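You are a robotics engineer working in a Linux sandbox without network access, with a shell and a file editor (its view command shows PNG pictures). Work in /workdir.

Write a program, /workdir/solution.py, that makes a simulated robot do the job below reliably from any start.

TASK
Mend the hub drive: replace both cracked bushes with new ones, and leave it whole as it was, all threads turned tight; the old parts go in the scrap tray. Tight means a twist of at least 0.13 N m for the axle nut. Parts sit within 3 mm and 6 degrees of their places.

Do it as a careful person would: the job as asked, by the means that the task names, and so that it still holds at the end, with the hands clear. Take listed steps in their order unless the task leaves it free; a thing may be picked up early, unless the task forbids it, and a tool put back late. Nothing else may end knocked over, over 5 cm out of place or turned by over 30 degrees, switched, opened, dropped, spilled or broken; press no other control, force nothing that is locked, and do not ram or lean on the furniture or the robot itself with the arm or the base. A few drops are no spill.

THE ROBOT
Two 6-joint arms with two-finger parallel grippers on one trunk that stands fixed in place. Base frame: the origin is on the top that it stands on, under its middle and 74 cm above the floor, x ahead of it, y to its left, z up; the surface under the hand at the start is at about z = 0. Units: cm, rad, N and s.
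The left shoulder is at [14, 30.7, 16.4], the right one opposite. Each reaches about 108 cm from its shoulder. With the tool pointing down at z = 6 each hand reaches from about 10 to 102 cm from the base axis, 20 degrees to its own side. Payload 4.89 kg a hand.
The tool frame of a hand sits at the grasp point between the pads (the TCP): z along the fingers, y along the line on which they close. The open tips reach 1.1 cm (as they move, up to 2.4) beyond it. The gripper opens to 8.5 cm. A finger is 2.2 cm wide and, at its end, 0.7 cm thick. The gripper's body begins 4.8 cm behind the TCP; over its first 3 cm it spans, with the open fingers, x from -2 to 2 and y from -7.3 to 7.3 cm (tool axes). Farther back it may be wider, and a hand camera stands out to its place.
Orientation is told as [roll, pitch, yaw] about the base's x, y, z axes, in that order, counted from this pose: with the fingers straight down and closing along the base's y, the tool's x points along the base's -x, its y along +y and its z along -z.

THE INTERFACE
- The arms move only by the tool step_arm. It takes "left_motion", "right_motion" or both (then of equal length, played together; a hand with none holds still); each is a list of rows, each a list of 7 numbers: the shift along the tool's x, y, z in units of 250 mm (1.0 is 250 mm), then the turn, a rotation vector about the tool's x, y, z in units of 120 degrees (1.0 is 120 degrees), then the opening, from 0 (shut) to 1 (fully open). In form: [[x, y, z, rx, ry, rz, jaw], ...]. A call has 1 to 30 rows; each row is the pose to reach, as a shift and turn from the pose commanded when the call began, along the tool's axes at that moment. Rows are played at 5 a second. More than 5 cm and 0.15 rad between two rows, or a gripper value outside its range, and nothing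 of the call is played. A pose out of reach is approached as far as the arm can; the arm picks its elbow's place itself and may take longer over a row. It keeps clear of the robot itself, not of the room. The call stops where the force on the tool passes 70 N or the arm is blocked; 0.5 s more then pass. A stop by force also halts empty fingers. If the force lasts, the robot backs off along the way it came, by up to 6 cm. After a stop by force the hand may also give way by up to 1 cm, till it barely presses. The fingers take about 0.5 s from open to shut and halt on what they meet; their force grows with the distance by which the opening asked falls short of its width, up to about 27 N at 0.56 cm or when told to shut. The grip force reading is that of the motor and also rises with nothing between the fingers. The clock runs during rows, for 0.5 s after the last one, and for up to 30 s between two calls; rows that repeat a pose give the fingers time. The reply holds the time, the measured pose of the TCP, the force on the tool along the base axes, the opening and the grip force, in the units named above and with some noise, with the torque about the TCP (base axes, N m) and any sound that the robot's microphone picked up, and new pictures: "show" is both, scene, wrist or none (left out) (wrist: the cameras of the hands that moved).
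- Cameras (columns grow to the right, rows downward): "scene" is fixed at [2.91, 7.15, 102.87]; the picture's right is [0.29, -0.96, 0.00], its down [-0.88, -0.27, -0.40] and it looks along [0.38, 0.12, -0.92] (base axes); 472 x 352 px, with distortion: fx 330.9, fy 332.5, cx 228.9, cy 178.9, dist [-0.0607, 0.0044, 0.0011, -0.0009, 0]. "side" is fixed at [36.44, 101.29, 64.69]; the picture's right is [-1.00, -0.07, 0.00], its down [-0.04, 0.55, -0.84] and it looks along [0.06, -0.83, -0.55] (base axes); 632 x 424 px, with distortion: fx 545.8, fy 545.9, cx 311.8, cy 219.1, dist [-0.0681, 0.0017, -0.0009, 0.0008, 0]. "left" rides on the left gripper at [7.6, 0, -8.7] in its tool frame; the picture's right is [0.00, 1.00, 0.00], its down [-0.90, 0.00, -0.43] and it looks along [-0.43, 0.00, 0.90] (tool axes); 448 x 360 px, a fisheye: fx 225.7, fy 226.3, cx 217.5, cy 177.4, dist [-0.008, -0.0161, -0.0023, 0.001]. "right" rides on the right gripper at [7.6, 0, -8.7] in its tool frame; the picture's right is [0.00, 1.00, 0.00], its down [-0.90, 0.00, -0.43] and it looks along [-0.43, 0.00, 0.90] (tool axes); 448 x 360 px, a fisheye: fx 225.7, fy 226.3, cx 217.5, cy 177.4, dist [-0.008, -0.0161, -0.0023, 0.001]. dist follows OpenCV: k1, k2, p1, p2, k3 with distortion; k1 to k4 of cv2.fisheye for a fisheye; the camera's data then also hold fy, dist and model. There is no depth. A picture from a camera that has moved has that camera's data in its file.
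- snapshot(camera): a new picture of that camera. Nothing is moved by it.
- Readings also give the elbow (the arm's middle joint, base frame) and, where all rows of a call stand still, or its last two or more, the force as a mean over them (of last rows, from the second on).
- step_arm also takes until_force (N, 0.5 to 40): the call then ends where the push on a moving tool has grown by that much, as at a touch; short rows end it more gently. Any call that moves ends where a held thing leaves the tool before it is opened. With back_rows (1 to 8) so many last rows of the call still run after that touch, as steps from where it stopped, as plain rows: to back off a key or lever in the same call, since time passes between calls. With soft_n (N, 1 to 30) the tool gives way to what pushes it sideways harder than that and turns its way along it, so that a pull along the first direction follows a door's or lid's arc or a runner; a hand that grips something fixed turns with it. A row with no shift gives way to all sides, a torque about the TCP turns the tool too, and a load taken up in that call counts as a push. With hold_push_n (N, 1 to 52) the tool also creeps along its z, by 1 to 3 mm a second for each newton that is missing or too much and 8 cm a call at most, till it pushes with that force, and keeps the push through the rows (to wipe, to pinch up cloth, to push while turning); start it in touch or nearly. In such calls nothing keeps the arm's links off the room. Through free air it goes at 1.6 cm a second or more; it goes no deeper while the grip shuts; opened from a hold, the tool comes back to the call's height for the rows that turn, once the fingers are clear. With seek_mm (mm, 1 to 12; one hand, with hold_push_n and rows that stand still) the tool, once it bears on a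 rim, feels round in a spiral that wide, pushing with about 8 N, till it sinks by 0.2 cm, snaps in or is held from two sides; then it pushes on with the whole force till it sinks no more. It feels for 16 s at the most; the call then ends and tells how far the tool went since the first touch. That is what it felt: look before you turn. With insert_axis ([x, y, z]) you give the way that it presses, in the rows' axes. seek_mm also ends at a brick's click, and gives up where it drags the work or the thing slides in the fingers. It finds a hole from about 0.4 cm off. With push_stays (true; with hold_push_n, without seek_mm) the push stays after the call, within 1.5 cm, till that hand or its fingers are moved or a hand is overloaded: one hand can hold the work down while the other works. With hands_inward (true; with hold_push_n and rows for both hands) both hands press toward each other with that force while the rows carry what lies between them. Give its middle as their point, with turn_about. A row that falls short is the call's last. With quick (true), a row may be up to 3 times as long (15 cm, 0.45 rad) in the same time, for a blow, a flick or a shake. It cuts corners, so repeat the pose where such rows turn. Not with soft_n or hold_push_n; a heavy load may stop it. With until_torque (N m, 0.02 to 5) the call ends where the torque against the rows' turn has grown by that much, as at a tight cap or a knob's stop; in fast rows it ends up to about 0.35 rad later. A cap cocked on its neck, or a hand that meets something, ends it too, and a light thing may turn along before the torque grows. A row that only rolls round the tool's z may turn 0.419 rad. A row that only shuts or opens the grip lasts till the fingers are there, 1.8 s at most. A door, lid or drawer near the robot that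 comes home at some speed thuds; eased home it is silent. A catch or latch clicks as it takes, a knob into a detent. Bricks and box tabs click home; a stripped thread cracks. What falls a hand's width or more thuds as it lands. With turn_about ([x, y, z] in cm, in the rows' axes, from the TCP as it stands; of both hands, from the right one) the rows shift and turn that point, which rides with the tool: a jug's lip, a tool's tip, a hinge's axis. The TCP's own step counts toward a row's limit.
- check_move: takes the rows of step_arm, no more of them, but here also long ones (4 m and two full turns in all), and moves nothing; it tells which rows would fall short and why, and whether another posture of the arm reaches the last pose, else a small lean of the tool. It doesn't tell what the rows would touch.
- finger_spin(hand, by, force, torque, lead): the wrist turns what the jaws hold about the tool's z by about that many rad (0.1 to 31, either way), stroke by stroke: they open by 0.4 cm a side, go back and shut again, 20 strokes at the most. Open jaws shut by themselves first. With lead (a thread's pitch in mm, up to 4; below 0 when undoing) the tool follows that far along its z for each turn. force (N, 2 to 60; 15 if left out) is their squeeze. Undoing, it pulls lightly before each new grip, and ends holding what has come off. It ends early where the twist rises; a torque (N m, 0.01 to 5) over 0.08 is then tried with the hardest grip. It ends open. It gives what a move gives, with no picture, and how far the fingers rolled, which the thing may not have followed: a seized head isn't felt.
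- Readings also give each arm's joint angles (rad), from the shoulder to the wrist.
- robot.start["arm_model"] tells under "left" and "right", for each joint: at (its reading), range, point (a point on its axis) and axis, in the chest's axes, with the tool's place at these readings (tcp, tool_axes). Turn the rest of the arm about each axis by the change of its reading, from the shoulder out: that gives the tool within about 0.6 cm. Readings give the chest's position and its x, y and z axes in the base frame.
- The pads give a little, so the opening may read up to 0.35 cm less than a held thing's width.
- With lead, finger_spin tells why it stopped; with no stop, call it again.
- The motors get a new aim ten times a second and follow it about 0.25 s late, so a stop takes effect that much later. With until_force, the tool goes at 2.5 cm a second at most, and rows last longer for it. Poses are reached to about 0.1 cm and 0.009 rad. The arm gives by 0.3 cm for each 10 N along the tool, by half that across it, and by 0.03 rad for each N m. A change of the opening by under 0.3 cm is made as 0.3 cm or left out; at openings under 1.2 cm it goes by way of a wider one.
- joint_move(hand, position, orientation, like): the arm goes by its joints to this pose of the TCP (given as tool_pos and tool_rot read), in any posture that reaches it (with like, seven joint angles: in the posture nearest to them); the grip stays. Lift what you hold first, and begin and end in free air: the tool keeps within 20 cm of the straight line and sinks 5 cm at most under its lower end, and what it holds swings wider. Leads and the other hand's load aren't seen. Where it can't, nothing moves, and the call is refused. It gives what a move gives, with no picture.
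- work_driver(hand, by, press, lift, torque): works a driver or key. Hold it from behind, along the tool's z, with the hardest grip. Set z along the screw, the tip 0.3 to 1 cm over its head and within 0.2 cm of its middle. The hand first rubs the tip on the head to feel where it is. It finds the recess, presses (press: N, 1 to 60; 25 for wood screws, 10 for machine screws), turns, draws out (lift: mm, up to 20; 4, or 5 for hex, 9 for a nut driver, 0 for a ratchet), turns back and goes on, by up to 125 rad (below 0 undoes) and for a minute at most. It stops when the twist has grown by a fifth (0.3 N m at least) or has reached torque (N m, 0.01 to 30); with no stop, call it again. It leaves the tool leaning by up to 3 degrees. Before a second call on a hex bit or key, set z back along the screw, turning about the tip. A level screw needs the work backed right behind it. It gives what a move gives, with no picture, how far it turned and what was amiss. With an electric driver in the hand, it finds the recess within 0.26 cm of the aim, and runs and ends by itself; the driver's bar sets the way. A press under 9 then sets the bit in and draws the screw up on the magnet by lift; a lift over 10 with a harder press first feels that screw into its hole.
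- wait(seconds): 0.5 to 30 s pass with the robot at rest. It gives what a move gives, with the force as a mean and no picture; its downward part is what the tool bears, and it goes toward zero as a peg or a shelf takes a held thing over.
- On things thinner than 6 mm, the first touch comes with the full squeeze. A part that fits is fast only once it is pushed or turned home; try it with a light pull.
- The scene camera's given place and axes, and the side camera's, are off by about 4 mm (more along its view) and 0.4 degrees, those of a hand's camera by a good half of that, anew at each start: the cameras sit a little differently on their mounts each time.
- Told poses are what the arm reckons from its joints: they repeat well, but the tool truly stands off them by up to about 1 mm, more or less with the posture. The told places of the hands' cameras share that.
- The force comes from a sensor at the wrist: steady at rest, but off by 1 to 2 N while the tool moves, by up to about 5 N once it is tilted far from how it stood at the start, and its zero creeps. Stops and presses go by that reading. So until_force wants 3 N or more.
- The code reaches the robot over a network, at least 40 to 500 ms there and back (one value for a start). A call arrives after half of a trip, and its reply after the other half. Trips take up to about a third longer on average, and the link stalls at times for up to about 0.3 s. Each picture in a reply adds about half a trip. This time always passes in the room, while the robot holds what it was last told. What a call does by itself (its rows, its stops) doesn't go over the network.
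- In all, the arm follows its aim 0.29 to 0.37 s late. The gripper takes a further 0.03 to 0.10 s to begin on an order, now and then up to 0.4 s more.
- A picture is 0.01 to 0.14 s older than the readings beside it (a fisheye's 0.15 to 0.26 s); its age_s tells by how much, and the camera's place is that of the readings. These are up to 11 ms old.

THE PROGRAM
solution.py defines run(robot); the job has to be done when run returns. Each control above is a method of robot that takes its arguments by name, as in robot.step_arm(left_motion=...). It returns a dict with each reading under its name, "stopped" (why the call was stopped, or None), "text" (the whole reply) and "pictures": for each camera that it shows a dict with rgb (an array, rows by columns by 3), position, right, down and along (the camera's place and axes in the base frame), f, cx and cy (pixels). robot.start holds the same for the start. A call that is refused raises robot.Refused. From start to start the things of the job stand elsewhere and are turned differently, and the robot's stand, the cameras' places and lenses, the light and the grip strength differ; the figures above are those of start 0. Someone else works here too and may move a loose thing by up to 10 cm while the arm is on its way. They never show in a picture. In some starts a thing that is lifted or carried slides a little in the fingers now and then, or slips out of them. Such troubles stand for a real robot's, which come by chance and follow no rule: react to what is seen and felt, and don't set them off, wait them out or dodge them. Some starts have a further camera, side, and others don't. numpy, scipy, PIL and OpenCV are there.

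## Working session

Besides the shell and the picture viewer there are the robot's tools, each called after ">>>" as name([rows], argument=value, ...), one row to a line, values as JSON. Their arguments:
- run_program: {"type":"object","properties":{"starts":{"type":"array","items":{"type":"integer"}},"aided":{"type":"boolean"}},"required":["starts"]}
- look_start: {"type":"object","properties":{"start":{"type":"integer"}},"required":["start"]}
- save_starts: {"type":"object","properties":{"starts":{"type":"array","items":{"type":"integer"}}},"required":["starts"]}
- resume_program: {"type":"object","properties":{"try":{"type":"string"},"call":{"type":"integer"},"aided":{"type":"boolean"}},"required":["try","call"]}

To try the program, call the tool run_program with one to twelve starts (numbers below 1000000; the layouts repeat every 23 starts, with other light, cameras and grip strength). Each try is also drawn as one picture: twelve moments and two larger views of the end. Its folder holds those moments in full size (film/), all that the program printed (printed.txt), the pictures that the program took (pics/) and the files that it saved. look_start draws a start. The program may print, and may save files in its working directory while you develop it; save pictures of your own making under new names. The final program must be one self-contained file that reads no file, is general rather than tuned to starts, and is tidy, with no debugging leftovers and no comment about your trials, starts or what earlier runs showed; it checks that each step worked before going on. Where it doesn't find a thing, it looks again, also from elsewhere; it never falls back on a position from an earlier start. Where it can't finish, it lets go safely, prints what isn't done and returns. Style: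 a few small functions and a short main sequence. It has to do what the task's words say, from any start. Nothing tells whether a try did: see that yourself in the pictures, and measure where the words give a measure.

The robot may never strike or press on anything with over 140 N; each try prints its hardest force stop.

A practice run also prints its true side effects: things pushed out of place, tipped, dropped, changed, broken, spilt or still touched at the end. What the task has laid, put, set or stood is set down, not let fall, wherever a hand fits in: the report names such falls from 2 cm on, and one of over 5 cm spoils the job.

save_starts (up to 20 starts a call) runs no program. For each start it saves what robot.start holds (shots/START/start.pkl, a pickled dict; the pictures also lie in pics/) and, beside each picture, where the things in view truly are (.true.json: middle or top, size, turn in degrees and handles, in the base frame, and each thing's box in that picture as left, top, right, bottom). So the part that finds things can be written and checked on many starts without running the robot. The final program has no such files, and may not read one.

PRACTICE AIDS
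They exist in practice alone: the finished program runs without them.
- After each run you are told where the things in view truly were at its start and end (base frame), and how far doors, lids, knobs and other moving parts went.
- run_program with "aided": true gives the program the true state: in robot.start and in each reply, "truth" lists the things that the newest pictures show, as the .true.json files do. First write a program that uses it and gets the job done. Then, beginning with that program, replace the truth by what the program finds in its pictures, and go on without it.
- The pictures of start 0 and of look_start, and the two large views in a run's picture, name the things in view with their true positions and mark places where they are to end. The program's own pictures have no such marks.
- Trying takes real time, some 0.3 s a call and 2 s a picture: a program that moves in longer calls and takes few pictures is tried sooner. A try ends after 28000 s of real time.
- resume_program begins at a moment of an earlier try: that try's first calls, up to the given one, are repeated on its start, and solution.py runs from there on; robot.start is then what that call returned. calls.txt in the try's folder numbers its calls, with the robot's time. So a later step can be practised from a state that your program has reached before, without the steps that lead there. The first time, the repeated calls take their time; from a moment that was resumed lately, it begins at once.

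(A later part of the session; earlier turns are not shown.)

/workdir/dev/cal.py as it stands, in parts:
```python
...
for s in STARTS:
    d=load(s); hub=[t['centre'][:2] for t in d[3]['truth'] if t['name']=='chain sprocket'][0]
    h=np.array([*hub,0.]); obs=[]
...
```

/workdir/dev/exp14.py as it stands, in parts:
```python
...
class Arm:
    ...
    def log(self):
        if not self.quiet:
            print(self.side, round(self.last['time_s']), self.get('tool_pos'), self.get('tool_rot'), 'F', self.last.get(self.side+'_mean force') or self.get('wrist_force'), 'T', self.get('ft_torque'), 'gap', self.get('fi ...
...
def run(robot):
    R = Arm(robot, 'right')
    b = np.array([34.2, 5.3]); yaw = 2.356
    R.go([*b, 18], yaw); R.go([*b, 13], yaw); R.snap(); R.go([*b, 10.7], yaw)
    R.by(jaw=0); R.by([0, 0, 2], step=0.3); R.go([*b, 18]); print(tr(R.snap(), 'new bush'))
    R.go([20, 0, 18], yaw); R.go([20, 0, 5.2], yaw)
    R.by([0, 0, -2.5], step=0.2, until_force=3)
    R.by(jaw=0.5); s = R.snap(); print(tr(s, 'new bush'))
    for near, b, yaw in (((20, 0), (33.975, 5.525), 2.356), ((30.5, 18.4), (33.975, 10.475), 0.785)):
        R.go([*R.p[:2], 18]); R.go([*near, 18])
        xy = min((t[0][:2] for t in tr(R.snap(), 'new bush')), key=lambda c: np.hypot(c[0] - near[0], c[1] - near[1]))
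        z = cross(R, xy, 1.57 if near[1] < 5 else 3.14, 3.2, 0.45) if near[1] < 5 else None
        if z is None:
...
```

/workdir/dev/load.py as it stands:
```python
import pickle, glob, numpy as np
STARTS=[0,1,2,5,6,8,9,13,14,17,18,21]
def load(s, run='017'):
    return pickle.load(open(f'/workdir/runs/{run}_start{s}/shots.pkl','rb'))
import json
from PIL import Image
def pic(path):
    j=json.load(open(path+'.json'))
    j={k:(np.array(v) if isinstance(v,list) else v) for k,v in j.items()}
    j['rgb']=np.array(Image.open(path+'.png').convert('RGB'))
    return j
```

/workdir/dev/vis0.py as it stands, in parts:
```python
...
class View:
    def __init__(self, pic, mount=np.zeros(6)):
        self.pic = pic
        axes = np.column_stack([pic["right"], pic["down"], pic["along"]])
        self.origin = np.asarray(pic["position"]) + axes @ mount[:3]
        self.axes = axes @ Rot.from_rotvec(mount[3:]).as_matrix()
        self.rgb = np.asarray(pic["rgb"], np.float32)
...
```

View /workdir/m1.png

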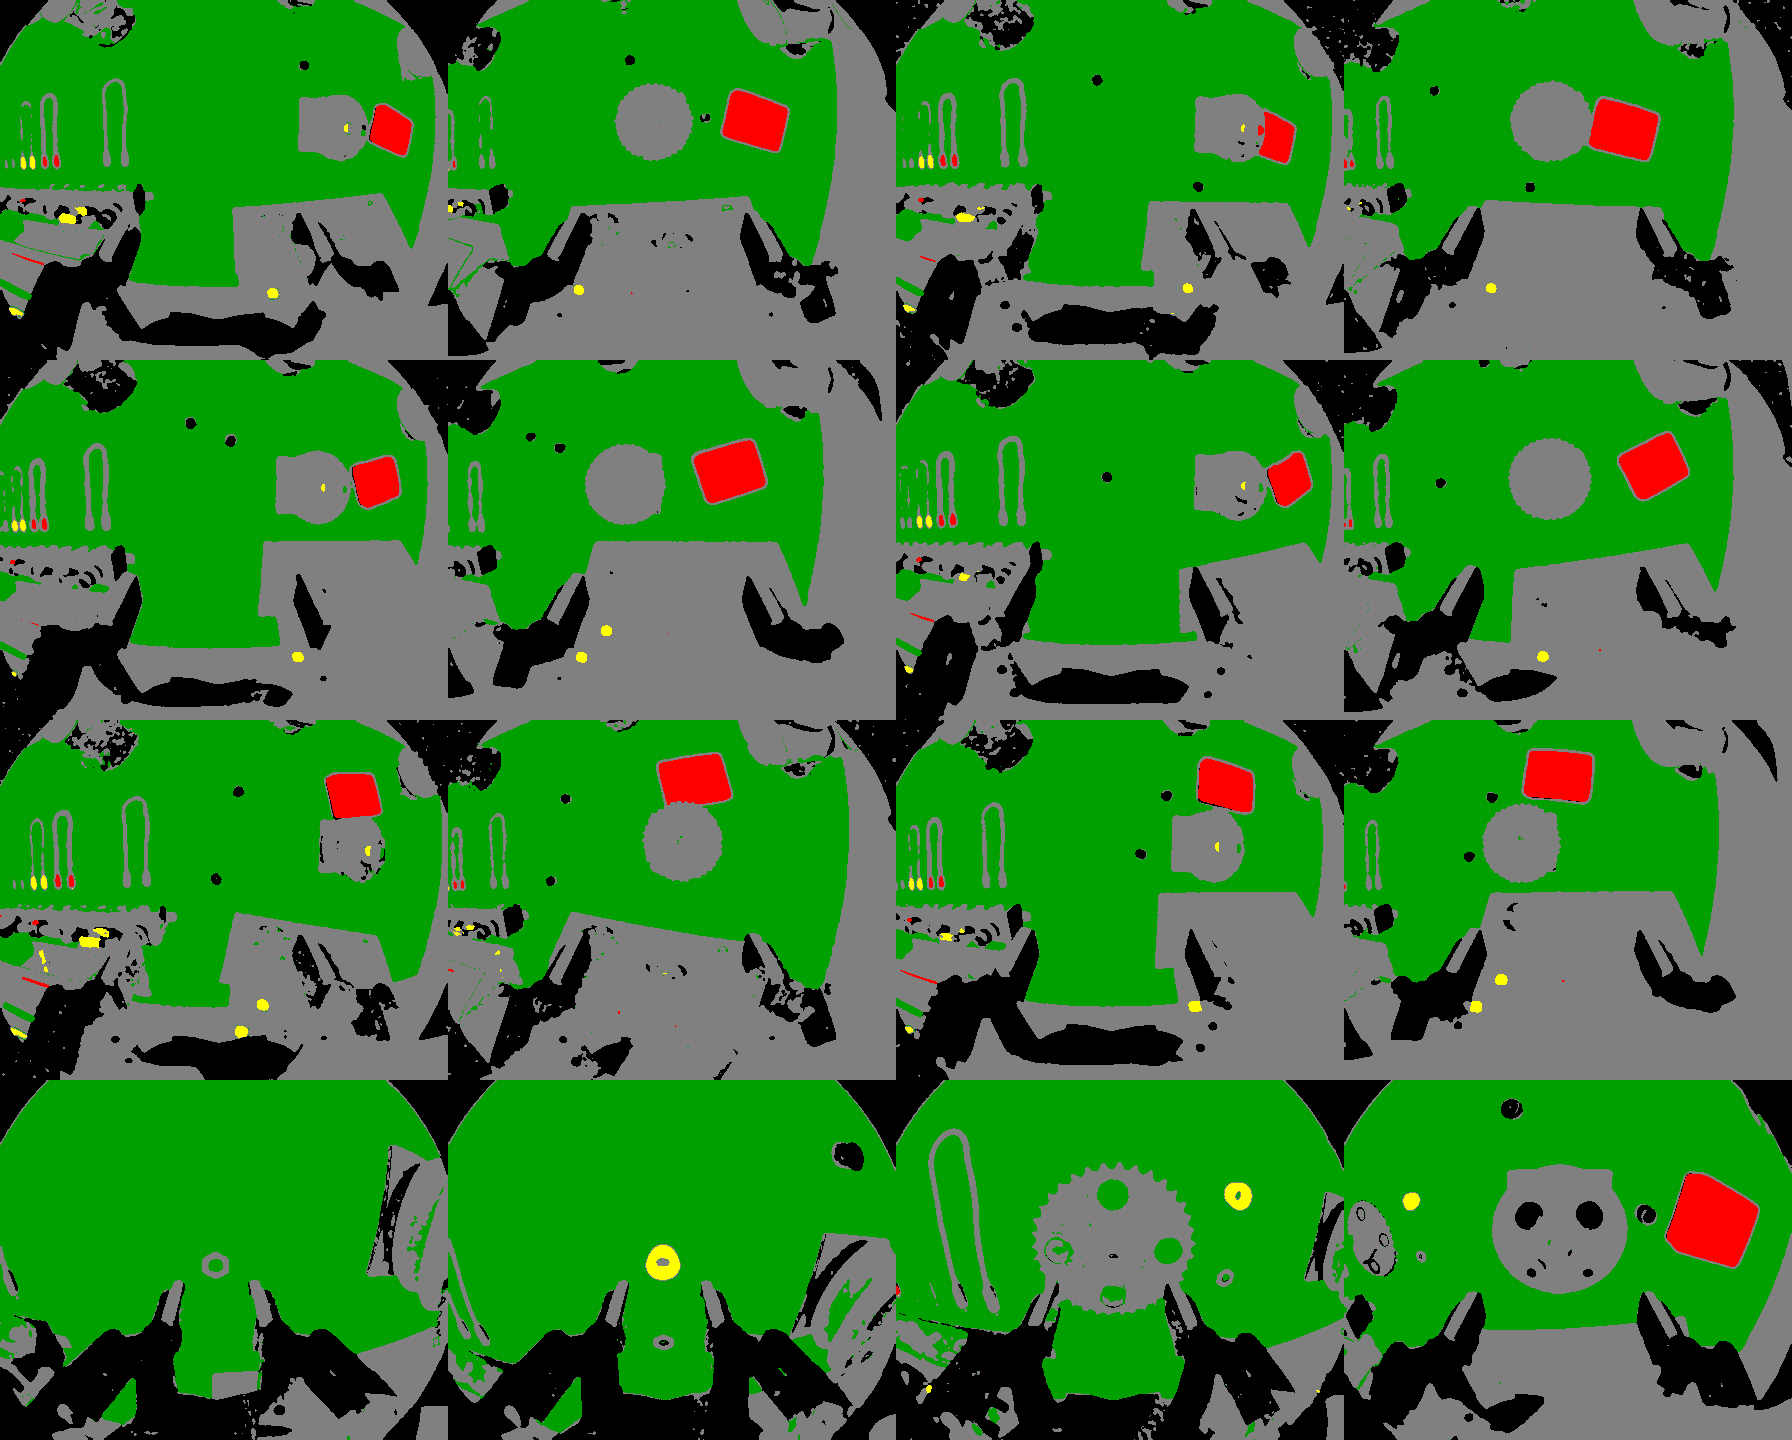

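```bash
mkdir -p /workdir/src && cd /workdir && cat > src/a_vision.py <<'E'
"""Mend the hub drive: strip it, swap its two cracked bushes for new ones and build it up again.

The right hand does the work and measures everything with its own camera, which it first
calibrates on the sprocket. Lengths are in cm, angles in rad, forces in N.
"""
import math
from collections import namedtuple
from functools import cached_property

import cv2
import numpy as np
from scipy import ndimage
from scipy.optimize import least_squares
from scipy.spatial.transform import Rotation

# A ring-shaped part. "hold" is the height of the TCP over its underside, "jaw" the opening to come with.
Part = namedtuple("Part", "name colour radius bore height sides reach width hold jaw")
NUT = Part("axle nut", "grey", 1.1, 0.6, 1.3, 6, 1.1, 1.9, 2.65, 0.42)
SPACER = Part("spacer", "brass", 1.2, 0.66, 1.3, 24, 1.2, 2.4, 2.65, 0.48)
SPROCKET = Part("sprocket", "grey", 2.1, 0.66, 3.6, 4, 7.1, 4.2, 4.75, 0.7)
OLD_BUSH = Part("cracked bush", "grey", 1.25, 0.6, 2.4, 24, 1.25, 2.5, 3.75, 0.44)
NEW_BUSH = Part("new bush", "black", 1.25, 0.6, 2.4, 24, 1.25, 2.5, 3.2, 0.5)

# The drive: heights of the seats over the bench, and the circle of the pins and bushes.
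BUSH_SEAT, HUB_TOP, SPROCKET_SEAT, SPACER_SEAT, NUT_SEAT, AXLE_TOP = 6.7, 8.0, 7.7, 11.3, 12.55, 13.85
PIN_CIRCLE, BOLT_RISE, THREAD_PITCH = 3.6, 2.35, 0.125

# Where a part is: its middle, its turn about the vertical, and whether it lies on its side.
Place = namedtuple("Place", "middle yaw lying")

CELL = 0.25
GRID = np.stack(np.meshgrid(np.arange(-6, 62, CELL), np.arange(-44, 46, CELL), indexing="ij"), -1)
UP = np.array([0.0, 0.0, 1.0])


class Trouble(Exception):
    """A step cannot be done."""


class Slipped(Exception):
    """The part is no longer in the fingers."""


def heading(angle):
    return np.array([math.cos(angle), math.sin(angle), 0.0])


def at(point, z):
    return np.array([point[0], point[1], z])


def apart(a, b):
    return math.hypot(a[0] - b[0], a[1] - b[1])


def nearest_turn(angle, wanted, period):
    return angle + period * round((wanted - angle) / period)


def ring(middle, radius, sides=24, phase=0.0):
    return np.array([middle + radius * heading(phase + 2 * math.pi * k / sides) for k in range(sides)])


def pin_circle(axis, yaw, z):
    return ring(at(axis, z), PIN_CIRCLE, 4, yaw + math.pi / 4)


# ---------------------------------------------------------------- seeing

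class View:
    """A picture of a hand camera, whose told place is corrected by `mount` (shift, turn)."""

    def __init__(self, picture, mount):
        self.picture = picture
        axes = np.column_stack([picture["right"], picture["down"], picture["along"]])
        self.origin = picture["position"] + axes @ mount[:3]
        self.axes = axes @ Rotation.from_rotvec(mount[3:]).as_matrix()
        self.focal = np.array([picture["f"], picture["fy"]])
        self.centre = np.array([picture["cx"], picture["cy"]])
        self.lens = [*picture["dist"][::-1], 1.0]

    def project(self, points):
        local = (points - self.origin) @ self.axes
        radius = np.hypot(local[..., 0], local[..., 1]) + 1e-9
        angle = np.minimum(np.arctan2(radius, local[..., 2]), 1.4)
        scale = angle * np.polyval(self.lens, angle ** 2) / radius
        return local[..., :2] * scale[..., None] * self.focal + self.centre

    def lift(self, pixel, z):
        """The point at height z that a pixel shows."""
        offset = (pixel - self.centre) / self.focal
        angle = radius = np.linalg.norm(offset) + 1e-9
        for _ in range(6):
            angle = radius / np.polyval(self.lens, angle ** 2)
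        ray = self.axes @ [*(offset * math.sin(angle) / radius), math.cos(angle)]
        return self.origin + ray * (z - self.origin[2]) / min(ray[2], -1e-3)

    def sample(self, image, points):
        pixels = self.project(points).astype(np.float32)
        values = cv2.remap(image.astype(np.float32), pixels.reshape(-1, pixels.shape[-2], 2), None, cv2.INTER_LINEAR)
        return values.reshape(pixels.shape[:-1])

    def plan(self, image, z):
        """The image laid out on the bench's grid at height z."""
        return self.sample(image, np.dstack([GRID, np.full(GRID.shape[:2], z)]))

    @cached_property
    def tones(self):
        """Lightness, greenness and warmth, on a logarithmic scale."""
        smooth = cv2.GaussianBlur(self.picture["rgb"].astype(np.float32), (0, 0), 1.0)
        red, green, blue = np.log(smooth + 6).transpose(2, 0, 1)
        return (red + green + blue) / 3, green - (red + blue) / 2, red - blue

    @cached_property
    def masks(self):
        light, green, warmth = (cv2.GaussianBlur(tone, (0, 0), 0.7) for tone in self.tones)
        greenish = (green > 0.05) & (green < 0.35) & (light > 3.3)
        usual = [np.median(tone[greenish]) for tone in (light, green, warmth)]
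        light, green, warmth = light - usual[0], green / usual[1], warmth - usual[2]
        bench = (green > 0.55) & (abs(warmth) < 0.3) & (light > -1.1)
        weight = cv2.GaussianBlur(bench.astype(np.float32), (0, 0), 15)
        shade = light - cv2.GaussianBlur(light * bench, (0, 0), 15) / (weight + 1e-6)
        bench &= shade > -0.65
        red, brass = (warmth > 0.4) & (green < -1), (warmth > 0.4) & (green > 0)
        return {"bench": bench, "red": red, "brass": brass, "shade": shade,
                "black": ~bench & (shade < -0.35) & (abs(warmth) < 0.4), "grey": ~bench & (abs(warmth) < 0.35)}

    @cached_property
    def slopes(self):
        """Gradients of lightness and of warmth."""
        return [np.dstack([cv2.Sobel(tone, -1, 1, 0), cv2.Sobel(tone, -1, 0, 1)]) / 8 for tone in self.tones[::2]]


def edge_points(polygon):
    """Evenly spaced points on a closed polygon, with their outward normals."""
    closed = np.vstack([polygon, polygon[:1]])
    run = np.concatenate([[0], np.cumsum(np.linalg.norm(np.diff(closed, axis=0), axis=1))])
    steps = np.linspace(0, run[-1], max(12, int(run[-1] / 2.5)) + 1)
    nodes = np.column_stack([np.interp(steps, run, closed[:, k]) for k in (0, 1)])
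    points, along = (nodes[1:] + nodes[:-1]) / 2, np.diff(nodes, axis=0)
    normals = along[:, ::-1] * (1, -1) / np.linalg.norm(along, axis=1)[:, None]
    return points, normals * np.sign(np.sum(normals * (points - points.mean(0))))


def match(view, outlines, reach, channel=0):
    """Shift outlines onto the picture's edges; gives the shift in pixels and a score up to 1.

    Each outline is a polygon and a sign: 1 if lighter inside, -1 if darker, 0 if either.
    """
    edges = [edge_points(polygon) for polygon, _ in outlines]
    points, normals = (np.vstack(column) for column in zip(*edges))
    signs = np.concatenate([np.full(len(edge[0]), sign) for edge, (_, sign) in zip(edges, outlines)])
    best = np.zeros(2)
    for steps in (np.arange(-round(reach), round(reach) + 1), np.linspace(-0.8, 0.8, 11)):
        shifts = best + np.stack(np.meshgrid(steps, steps), -1).reshape(-1, 2)
        slopes = cv2.remap(view.slopes[channel], (shifts[:, None] + points).astype(np.float32), None, cv2.INTER_CUBIC)
        rise = (slopes * normals).sum(2)
        scores = np.tanh(np.where(signs == 0, abs(rise), -rise * signs) / 0.1).mean(1)
        best = shifts[scores.argmax()]
    return best, scores.max()


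def sprocket_marks(view, axis, yaw, foot):
    """The bolt heads and the top of the boss: for each its middle and its outlines."""
    marks = [(bolt, [(view.project(ring(bolt, 0.55, 6, yaw)), 1)]) for bolt in pin_circle(axis, yaw, foot + BOLT_RISE)]
    boss = at(axis, foot + SPROCKET.height)
    return marks + [(boss, [(view.project(ring(boss, SPROCKET.radius)), 1)])]


def outlines_of(view, part, place):
    """The edges that a part shows at a place."""
    if part is SPROCKET:
        return [line for _, lines in sprocket_marks(view, place.middle, place.yaw, place.middle[2] - 1.8) for line in lines]
    turn = Rotation.from_euler("yz", [math.pi / 2 * place.lying, place.yaw]).as_matrix()
    near = UP * part.height / 2 * np.sign((view.origin - place.middle) @ turn[:, 2])
    phase = math.pi / 6 * place.lying
    face, back, bore = (view.project(place.middle + ring(end, radius, sides, phase) @ turn.T) for end, radius, sides in
                        ((near, part.radius, part.sides), (-near, part.radius, part.sides), (near, part.bore, 24)))
    hull = cv2.convexHull(np.vstack([face, back]).astype(np.float32))[:, 0]
    if part.colour == "brass":
        return [(hull, 1)]
    if part.colour == "black":
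        return [(hull, -1), (bore, -1)]
    return [(hull, 0), (bore, -1)] + [(face, 1)] * (not place.lying)


def fit(view, part, places, reach):
    """The best of some trial places, each shifted by up to `reach` to suit the picture, and its score."""
    best = None, -1.0
    for place in places:
        pixels = reach * view.focal[0] / np.linalg.norm(place.middle - view.origin)
        shift, score = match(view, outlines_of(view, part, place), pixels, int(part.colour == "brass"))
        if score > best[1]:
            best = place._replace(middle=view.lift(view.project(place.middle) + shift, place.middle[2])), score
    return best


def measure(view, part, near, floor=0.0, reach=0.7):
    """Where and how a part rests on a level floor near a point, and the score of that."""
    standing = at(near, floor + part.height / 2)
    turns = np.arange(0, 2 * math.pi / part.sides, 0.1) if part.sides < 24 else [0.0]
    place, score = fit(view, part, [Place(standing, yaw, False) for yaw in turns], reach)
    if part is not SPROCKET:
        trials = [Place(at(near, floor + part.width / 2), yaw, True) for yaw in np.arange(0, math.pi, 0.2)]
        lying, lying_score = fit(view, part, trials, reach)
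        if lying_score > score:
            place = lying
    turns = np.linspace(-0.1, 0.1, 11) if place.lying or part.sides < 24 else [0.0]
    return fit(view, part, [place._replace(yaw=place.yaw + turn) for turn in turns], 0.1)


def sightings(view, part):
    """Rough places of the patches on the bench that have a part's colour and size."""
    masks = view.masks
    labels, _ = ndimage.label(masks[part.colour])
    found = []
    for index, box in enumerate(ndimage.find_objects(labels), 1):
        box = tuple(slice(max(0, side.start - 6), side.stop + 6) for side in box)
        patch = ndimage.binary_fill_holes(labels[box] == index)
        if not 12 < patch.sum() < 40000:
            continue
        pixel = np.argwhere(patch).mean(0)[::-1] + (box[1].start, box[0].start)
        point = view.lift(pixel, part.height / 2)
        size = math.sqrt(patch.sum() / math.pi) * np.linalg.norm(point - view.origin) / view.focal[0] / part.reach
        rim = ndimage.binary_dilation(patch, iterations=5) & ~ndimage.binary_dilation(patch, iterations=2)
        dark = np.median(masks["shade"][box][patch]) < -0.5
        if 0.55 < size < 1.55 and masks["bench"][box][rim].mean() > 0.5 and (part.reach > 2 or dark == (part.colour == "black")):
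            found.append(point)
    return found
E
cat > dev/t_vis.py <<'E'
import sys; sys.path.insert(0,'dev'); sys.path.insert(0,'src')
from load import *; from a_vision import *
import time
np.set_printoptions(precision=2,suppress=True,linewidth=170)
M=pickle.load(open('/tmp/mounts.pkl','rb'))
for s in STARTS:
    d=load(s); T=np.array([t['centre'] for e in d for t in e['truth'] if t['name']=='new bush' and t['centre'][2]<1.3])
    print('start',s)
    for e in d[1:3]+d[8:11]:
        v=View(e['pic'],M[s][:6]); t0=time.time(); o=[]
        for p in sightings(v,NEW_BUSH):
            tt=T[np.argmin(np.linalg.norm(T-p,axis=1))]
            pl,sc=measure(v,NEW_BUSH,p)
            o.append(f'{(p-tt)[:2]} {(pl.middle-tt)[:2]} {"L" if pl.lying else "s"}{sc:.2f}')
        print('  ',e['tag'],round(e['pos'][2]),o,'other:',[(q.name,p[:2].round()) for q in (NUT,SPACER) for p in sightings(v,q)], round(time.time()-t0,1))
E
python dev/t_vis.py
```

```text
start 0
   survey 38 ['[-16.59   0.28] [-15.5    0.16] s0.54', '[ 0.09 -0.08] [0.   0.01] s0.98', '[-18.09  19.17] [-18.72  18.7 ] L0.68'] other: [('axle nut', array([  4., -36.])), ('axle nut', array([  9., -43.])), ('axle nut', array([26., 38.])), ('axle nut', array([ 29., -72.])), ('axle nut', array([32., 40.])), ('axle nut', array([37., 36.])), ('axle nut', array([ 39., -83.])), ('axle nut', array([ 39., -79.])), ('axle nut', array([ 59., -78.])), ('spacer', array([ 39., -68.])), ('spacer', array([ 39., -73.]))] 0.2
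   survey 38 ['[-12.14  -1.59] [-11.57  -1.41] s0.68', '[-18.15  21.47] [-18.59  20.27] s0.62', '[ -8.14 -42.69] [ -9.02 -42.93] L0.68', '[0.15 0.13] [-0.    0.07] s0.97'] other: [('axle nut', array([4., 1.])), ('axle nut', array([24., 28.])), ('axle nut', array([30., 23.])), ('axle nut', array([ 22., -38.])), ('axle nut', array([33., 34.])), ('axle nut', array([ 28., -36.])), ('axle nut', array([31., 19.])), ('axle nut', array([ 33., -41.])), ('axle nut', array([ 36., -37.])), ('axle nut', array([ 58., -41.]))] 0.2
   bush 22 ['[-0.04  0.01] [-0.04  0.01] s0.96'] other: [] 0.1
start 1
   survey 38 ['[-20.11  10.98] [-19.56  11.05] s0.57', '[-24.12  34.47] [-24.28  34.68] L0.74', '[ 0.05 -0.1 ] [-0.14  0.01] s0.92', '[-0.01 -0.21] [-0.02 -0.05] s0.98'] other: [('axle nut', array([  1., -55.])), ('axle nut', array([  4., -51.])), ('axle nut', array([18., 14.])), ('axle nut', array([ 27., -26.])), ('axle nut', array([ 28., -32.])), ('axle nut', array([ 29., -27.])), ('axle nut', array([15., 65.])), ('axle nut', array([ 27., -58.])), ('axle nut', array([ 32., -31.])), ('axle nut', array([ 31., -63.])), ('axle nut', array([ 39., -69.])), ('axle nut', array([ 39., -74.])), ('axle nut', array([ 45., -56.])), ('axle nut', array([ 59., -70.])), ('axle nut', array([ 68., -30.])), ('spacer', array([ 22., -59.])), ('spacer', array([ 38., -58.])), ('spacer', array([ 39., -63.]))] 0.1
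   survey 38 ['[-24.67  36.88] [-24.76  35.92] L0.62', '[-0.06  0.06] [-0.09  0.05] s0.98', '[0.02 0.01] [ 0.08 -0.22] s0.82'] other: [('axle nut', array([3., 1.])), ('axle nut', array([8., 8.])), ('axle nut', array([ 7., 21.])), ('axle nut', array([17., 11.])), ('axle nut', array([ 26., -26.])), ('axle nut', array([ 34., -27.])), ('spacer', array([ 39., -58.]))] 0.1
   bush 22 ['[0.01 0.02] [-0.01 -0.  ] s0.96', '[-0.03 -0.08] [-0.01 -0.02] s0.99'] other: [('axle nut', array([19., 13.]))] 0.1
   bush 5 ['[-0.02  0.08] [-0.05  0.  ] s0.97'] other: [] 0.1
   bush 3 ['[ 13.09 -13.61] [ 13.75 -13.18] L0.33', '[-0.02  0.07] [-0.05 -0.01] s0.97'] other: [] 0.1
start 2
   survey 38 ['[ 0.34 -0.02] [0.18 0.03] s0.99', '[-5.38 32.81] [-4.97 34.16] L0.71', '[0.2  0.08] [0.23 0.12] s0.91'] other: [('axle nut', array([  3., -48.])), ('axle nut', array([ 10., -48.])), ('axle nut', array([17., 25.])), ('axle nut', array([24., 36.])), ('axle nut', array([ 27., -67.])), ('axle nut', array([ 35., -36.])), ('axle nut', array([ 39., -79.])), ('axle nut', array([ 39., -83.])), ('spacer', array([ 39., -68.])), ('spacer', array([ 39., -73.]))] 0.1
   survey 38 ['[-16.01  -7.28] [-16.99  -8.45] L0.57', '[-5.63 34.87] [-5.92 33.83] L0.64', '[0.21 0.2 ] [0.08 0.13] s0.98', '[-24.67 -30.35] [-25.15 -31.38] L0.57', '[0.07 0.17] [0.03 0.13] s0.97'] other: [('axle nut', array([12., 33.])), ('axle nut', array([22., 20.])), ('axle nut', array([24., 34.])), ('axle nut', array([ 23., -58.])), ('axle nut', array([32., 29.])), ('axle nut', array([ 29., -57.])), ('axle nut', array([ 32., -41.])), ('axle nut', array([ 34., -36.]))] 0.1
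   bush 22 ['[0.14 0.05] [ 0.16 -0.02] s0.97', '[ 0.28 -0.02] [ 0.22 -0.02] s0.99'] other: [] 0.1
start 5
   survey 38 ['[-19.63 -49.42] [-19.25 -50.63] s0.52', '[-9.16 41.64] [-9.28 41.75] L0.74', '[ 0.07 -0.01] [-0.05  0.03] s0.96', '[0.09 0.07] [0.12 0.28] s0.77'] other: [('axle nut', array([  4., -51.])), ('axle nut', array([ 26., -73.])), ('axle nut', array([ 28., -72.])), ('axle nut', array([ 25., -77.])), ('axle nut', array([ 34., -73.])), ('axle nut', array([ 39., -84.])), ('axle nut', array([ 39., -88.])), ('axle nut', array([ 60., -84.])), ('spacer', array([ 39., -78.])), ('spacer', array([ 39., -73.]))] 0.1
   survey 38 ['[ 0.16 -0.02] [ 0.12 -0.05] s0.96', '[0.11 0.07] [0.04 0.03] s0.98'] other: [('axle nut', array([ 33., -46.])), ('axle nut', array([ 40., -47.])), ('axle nut', array([ 40., -41.]))] 0.1
   bush 22 ['[0.02 0.  ] [-0.   -0.07] s0.97', '[-0.01 -0.06] [ 0.01 -0.09] s0.97'] other: [] 0.1
start 6
   survey 38 ['[-20.28  21.8 ] [-19.98  22.73] s0.61', '[-0.11 -0.01] [-0.15 -0.  ] s0.86', '[-0.04  0.11] [-0.08  0.02] s0.95'] other: [('axle nut', array([ 10., -48.])), ('axle nut', array([ 25., -67.])), ('axle nut', array([ 25., -73.])), ('axle nut', array([ 39., -83.])), ('axle nut', array([ 39., -79.])), ('axle nut', array([ 59., -77.])), ('spacer', array([ 39., -68.])), ('spacer', array([ 39., -73.]))] 0.1
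   survey 38 ['[-20.58  16.62] [-22.04  15.4 ] L0.44', '[0.04 0.23] [-0.06  0.08] s0.95', '[-0.11 -0.04] [ 0.05 -0.11] s0.90'] other: [('axle nut', array([11., 35.])), ('axle nut', array([ 41., -60.]))] 0.1
   bush 22 ['[-0.06  0.12] [-0.05  0.05] s0.91'] other: [] 0.1
   bush 5 ['[-0.02  0.07] [-0.04 -0.01] s0.96'] other: [] 0.1
   bush 3 ['[ 13.47 -13.86] [ 13.36 -13.75] L0.35', '[-0.03  0.03] [-0.05 -0.02] s0.94', '[-24.67  33.93] [-23.38  32.02] L0.53'] other: [('axle nut', array([51., 22.]))] 0.1
start 8
   survey 38 ['[ 0.1  -0.08] [ 0.07 -0.07] s0.93', '[ 0.1  -0.01] [-0.02  0.04] s0.83'] other: [('axle nut', array([ 11., -48.])), ('axle nut', array([ 26., -72.])), ('axle nut', array([ 32., -72.]))] 0.1
   survey 38 ['[0.25 0.12] [0.14 0.01] s0.94', '[ 0.15 -0.02] [0.12 0.01] s0.94'] other: [('axle nut', array([ 58., -47.]))] 0.1
   bush 22 ['[-0.02  0.07] [-0.02 -0.02] s0.94', '[-0.    0.05] [-0.03 -0.01] s0.94'] other: [] 0.1
   bush 5 ['[-22.81  -2.11] [-24.09  -2.  ] L0.44', '[ 0. -0.] [-0.03 -0.06] s0.96'] other: [] 0.1
   bush 4 ['[ 13.95 -14.23] [ 14.26 -13.96] L0.34', '[-0.  0.] [-0.03 -0.05] s0.96'] other: [] 0.1
start 9
   survey 38 ['[-7.41 31.08] [-6.7  31.11] L0.69', '[ 0.27 -0.09] [ 0.23 -0.12] s0.99', '[ 0.16 -0.07] [ 0.04 -0.03] s0.94'] other: [('axle nut', array([  4., -52.])), ('axle nut', array([ 10., -48.])), ('axle nut', array([ 24., -72.])), ('axle nut', array([ 32., -72.])), ('axle nut', array([ 39., -83.])), ('axle nut', array([ 39., -79.])), ('axle nut', array([ 59., -79.])), ('spacer', array([ 39., -68.])), ('spacer', array([ 39., -73.]))] 0.1
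   survey 38 ['[0.24 0.01] [0.27 0.01] s0.98', '[0.21 0.06] [0.18 0.1 ] s0.98'] other: [('axle nut', array([ 40., -38.]))] 0.1
   bush 22 ['[ 0.11 -0.03] [ 0.09 -0.08] s0.96', '[ 0.2  -0.14] [ 0.15 -0.14] s0.99'] other: [('axle nut', array([  4., -35.]))] 0.1
   bush 5 ['[0.03 0.01] [ 0.02 -0.08] s0.98'] other: [] 0.1
   bush 3 ['[ 13.14 -14.01] [ 13.15 -14.04] L0.33', '[ 0.03 -0.01] [ 0.02 -0.06] s0.95'] other: [] 0.2
start 13
   survey 38 ['[-28.8   31.35] [-28.69  31.34] L0.71', '[0.1  0.05] [0.22 0.13] s0.87', '[-0.14  0.12] [0.21 0.03] s0.94'] other: [('axle nut', array([  1., -52.])), ('axle nut', array([18., 21.])), ('axle nut', array([25., 32.])), ('axle nut', array([ 27., -72.])), ('axle nut', array([ 34., -73.])), ('axle nut', array([ 39., -88.])), ('axle nut', array([ 39., -84.])), ('axle nut', array([ 59., -83.])), ('spacer', array([ 39., -73.])), ('spacer', array([ 39., -78.]))] 0.1
   survey 38 ['[-32.19  11.68] [-31.7   12.34] s0.57', '[0.06 0.15] [-0.01  0.13] s0.98', '[-0.29  0.08] [-0.01  0.11] s0.92'] other: [('axle nut', array([11., 33.])), ('axle nut', array([28., 30.])), ('axle nut', array([ 27., -46.])), ('axle nut', array([ 34., -46.])), ('axle nut', array([ 37., -42.]))] 0.1
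   bush 22 ['[-0.03  0.07] [-0.01  0.02] s0.96', '[-0.63 -0.37] [-0.09  0.03] s0.99'] other: [] 0.1
start 14
   survey 38 ['[10.09 45.87] [ 9.77 46.1 ] L0.72', '[0.1  0.03] [-0.1  -0.11] s0.63'] other: [('axle nut', array([ 10., -48.])), ('axle nut', array([ 26., -67.])), ('axle nut', array([ 22., -80.])), ('axle nut', array([ 25., -72.])), ('axle nut', array([ 32., -78.])), ('axle nut', array([ 34., -68.])), ('axle nut', array([ 39., -83.])), ('axle nut', array([ 39., -79.])), ('spacer', array([ 39., -73.])), ('spacer', array([ 39., -68.]))] 0.1
   survey 38 ['[0.35 0.04] [ 0.03 -0.05] L0.80', '[2.85 9.19] [4.16 9.33] s0.62', '[0.2  0.16] [0.08 0.11] s0.97'] other: [] 0.1
   bush 22 ['[-0.11  0.17] [-0.11  0.12] s0.98', '[-0.04  0.03] [-0.   -0.01] s0.90'] other: [] 0.1
start 17
   survey 38 ['[-10.84  52.6 ] [-10.93  52.79] L0.75', '[0.19 0.06] [ 0.1  -0.04] s0.96', '[ 0.09 -0.  ] [-0.01  0.03] s0.89'] other: [('axle nut', array([ 10., -48.])), ('axle nut', array([ 24., -72.])), ('axle nut', array([ 27., -77.])), ('axle nut', array([ 39., -84.])), ('axle nut', array([ 59., -84.])), ('spacer', array([ 39., -73.])), ('spacer', array([ 39., -78.]))] 0.1
   survey 38 ['[0.15 0.33] [0.05 0.26] s0.99', '[0.15 0.12] [0.11 0.16] s0.98'] other: [('axle nut', array([ 39., -61.]))] 0.1
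   bush 22 ['[-0.    0.03] [-0.01 -0.04] s0.97', '[-0.02 -0.05] [-0.03 -0.1 ] s0.98'] other: [('axle nut', array([ 29., -42.])), ('axle nut', array([ -1., -25.]))] 0.1
   bush 7 ['[0.01 0.11] [0. 0.] s0.98', '[ 0. -0.] [0.01 0.03] s0.98'] other: [] 0.1
   bush 7 ['[-0.01  0.09] [-0.01 -0.02] s0.98', '[-0.01 -0.05] [-0.01  0.01] s0.98'] other: [] 0.1
start 18
   survey 38 ['[-9.14 48.81] [-8.43 50.26] L0.79', '[ 0.05 -0.12] [-0.06 -0.03] s0.95', '[ 0.07 -0.09] [0.35 0.04] s0.81'] other: [('axle nut', array([ 30., -31.])), ('axle nut', array([ 27., -62.])), ('axle nut', array([ 29., -67.])), ('axle nut', array([ 35., -67.])), ('axle nut', array([ 39., -79.])), ('axle nut', array([ 39., -74.])), ('axle nut', array([ 46., -44.])), ('axle nut', array([ 60., -74.])), ('spacer', array([ 39., -63.])), ('spacer', array([ 39., -68.]))] 0.1
   survey 38 ['[-8.91 51.83] [-8.83 51.42] L0.64', '[ 0.19 -0.  ] [0.16 0.  ] s0.98', '[0.13 0.16] [0.09 0.07] s0.99'] other: [('axle nut', array([21., 24.])), ('axle nut', array([ 36., -32.])), ('axle nut', array([ 40., -37.])), ('axle nut', array([ 69., -35.]))] 0.1
   bush 22 ['[-0.01  0.04] [-0.    0.02] s0.98', '[ 0.03 -0.1 ] [-0.02 -0.11] s0.97'] other: [('axle nut', array([  7., -35.]))] 0.1
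start 21
   survey 38 ['[-8.98 37.21] [-9.29 37.42] L0.69', '[ 0.   -0.06] [-0.07 -0.02] s0.95', '[ 0.17 -0.09] [ 0.41 -0.12] s0.68'] other: [('axle nut', array([30., 32.])), ('axle nut', array([ 30., -77.])), ('axle nut', array([ 31., -72.])), ('axle nut', array([36., 25.])), ('axle nut', array([ 39., -88.])), ('axle nut', array([ 39., -84.])), ('axle nut', array([ 59., -81.])), ('spacer', array([ 39., -73.])), ('spacer', array([ 39., -78.]))] 0.1
   survey 38 ['[-9.35 39.89] [-9.32 38.58] L0.58', '[ 0.21 -0.02] [ 0.09 -0.1 ] s0.94', '[0.32 0.15] [ 0.2  -0.03] s0.97'] other: [('axle nut', array([ 25., -46.])), ('axle nut', array([ 40., -46.])), ('axle nut', array([ 41., -42.]))] 0.1
   bush 22 ['[-20.75 -21.38] [-21.59 -21.66] L0.49', '[ 0.05 -0.01] [ 0.03 -0.08] s0.95'] other: [('axle nut', array([ 48., -36.])), ('axle nut', array([  3., -37.]))] 0.1
   bush 5 ['[-0.01  0.01] [-0.02 -0.04] s0.97'] other: [] 0.1
   bush 3 ['[ 13.38 -14.05] [ 12.61 -14.4 ] L0.31', '[0.01 0.02] [-0.   -0.01] s0.96'] other: [] 0.2
```

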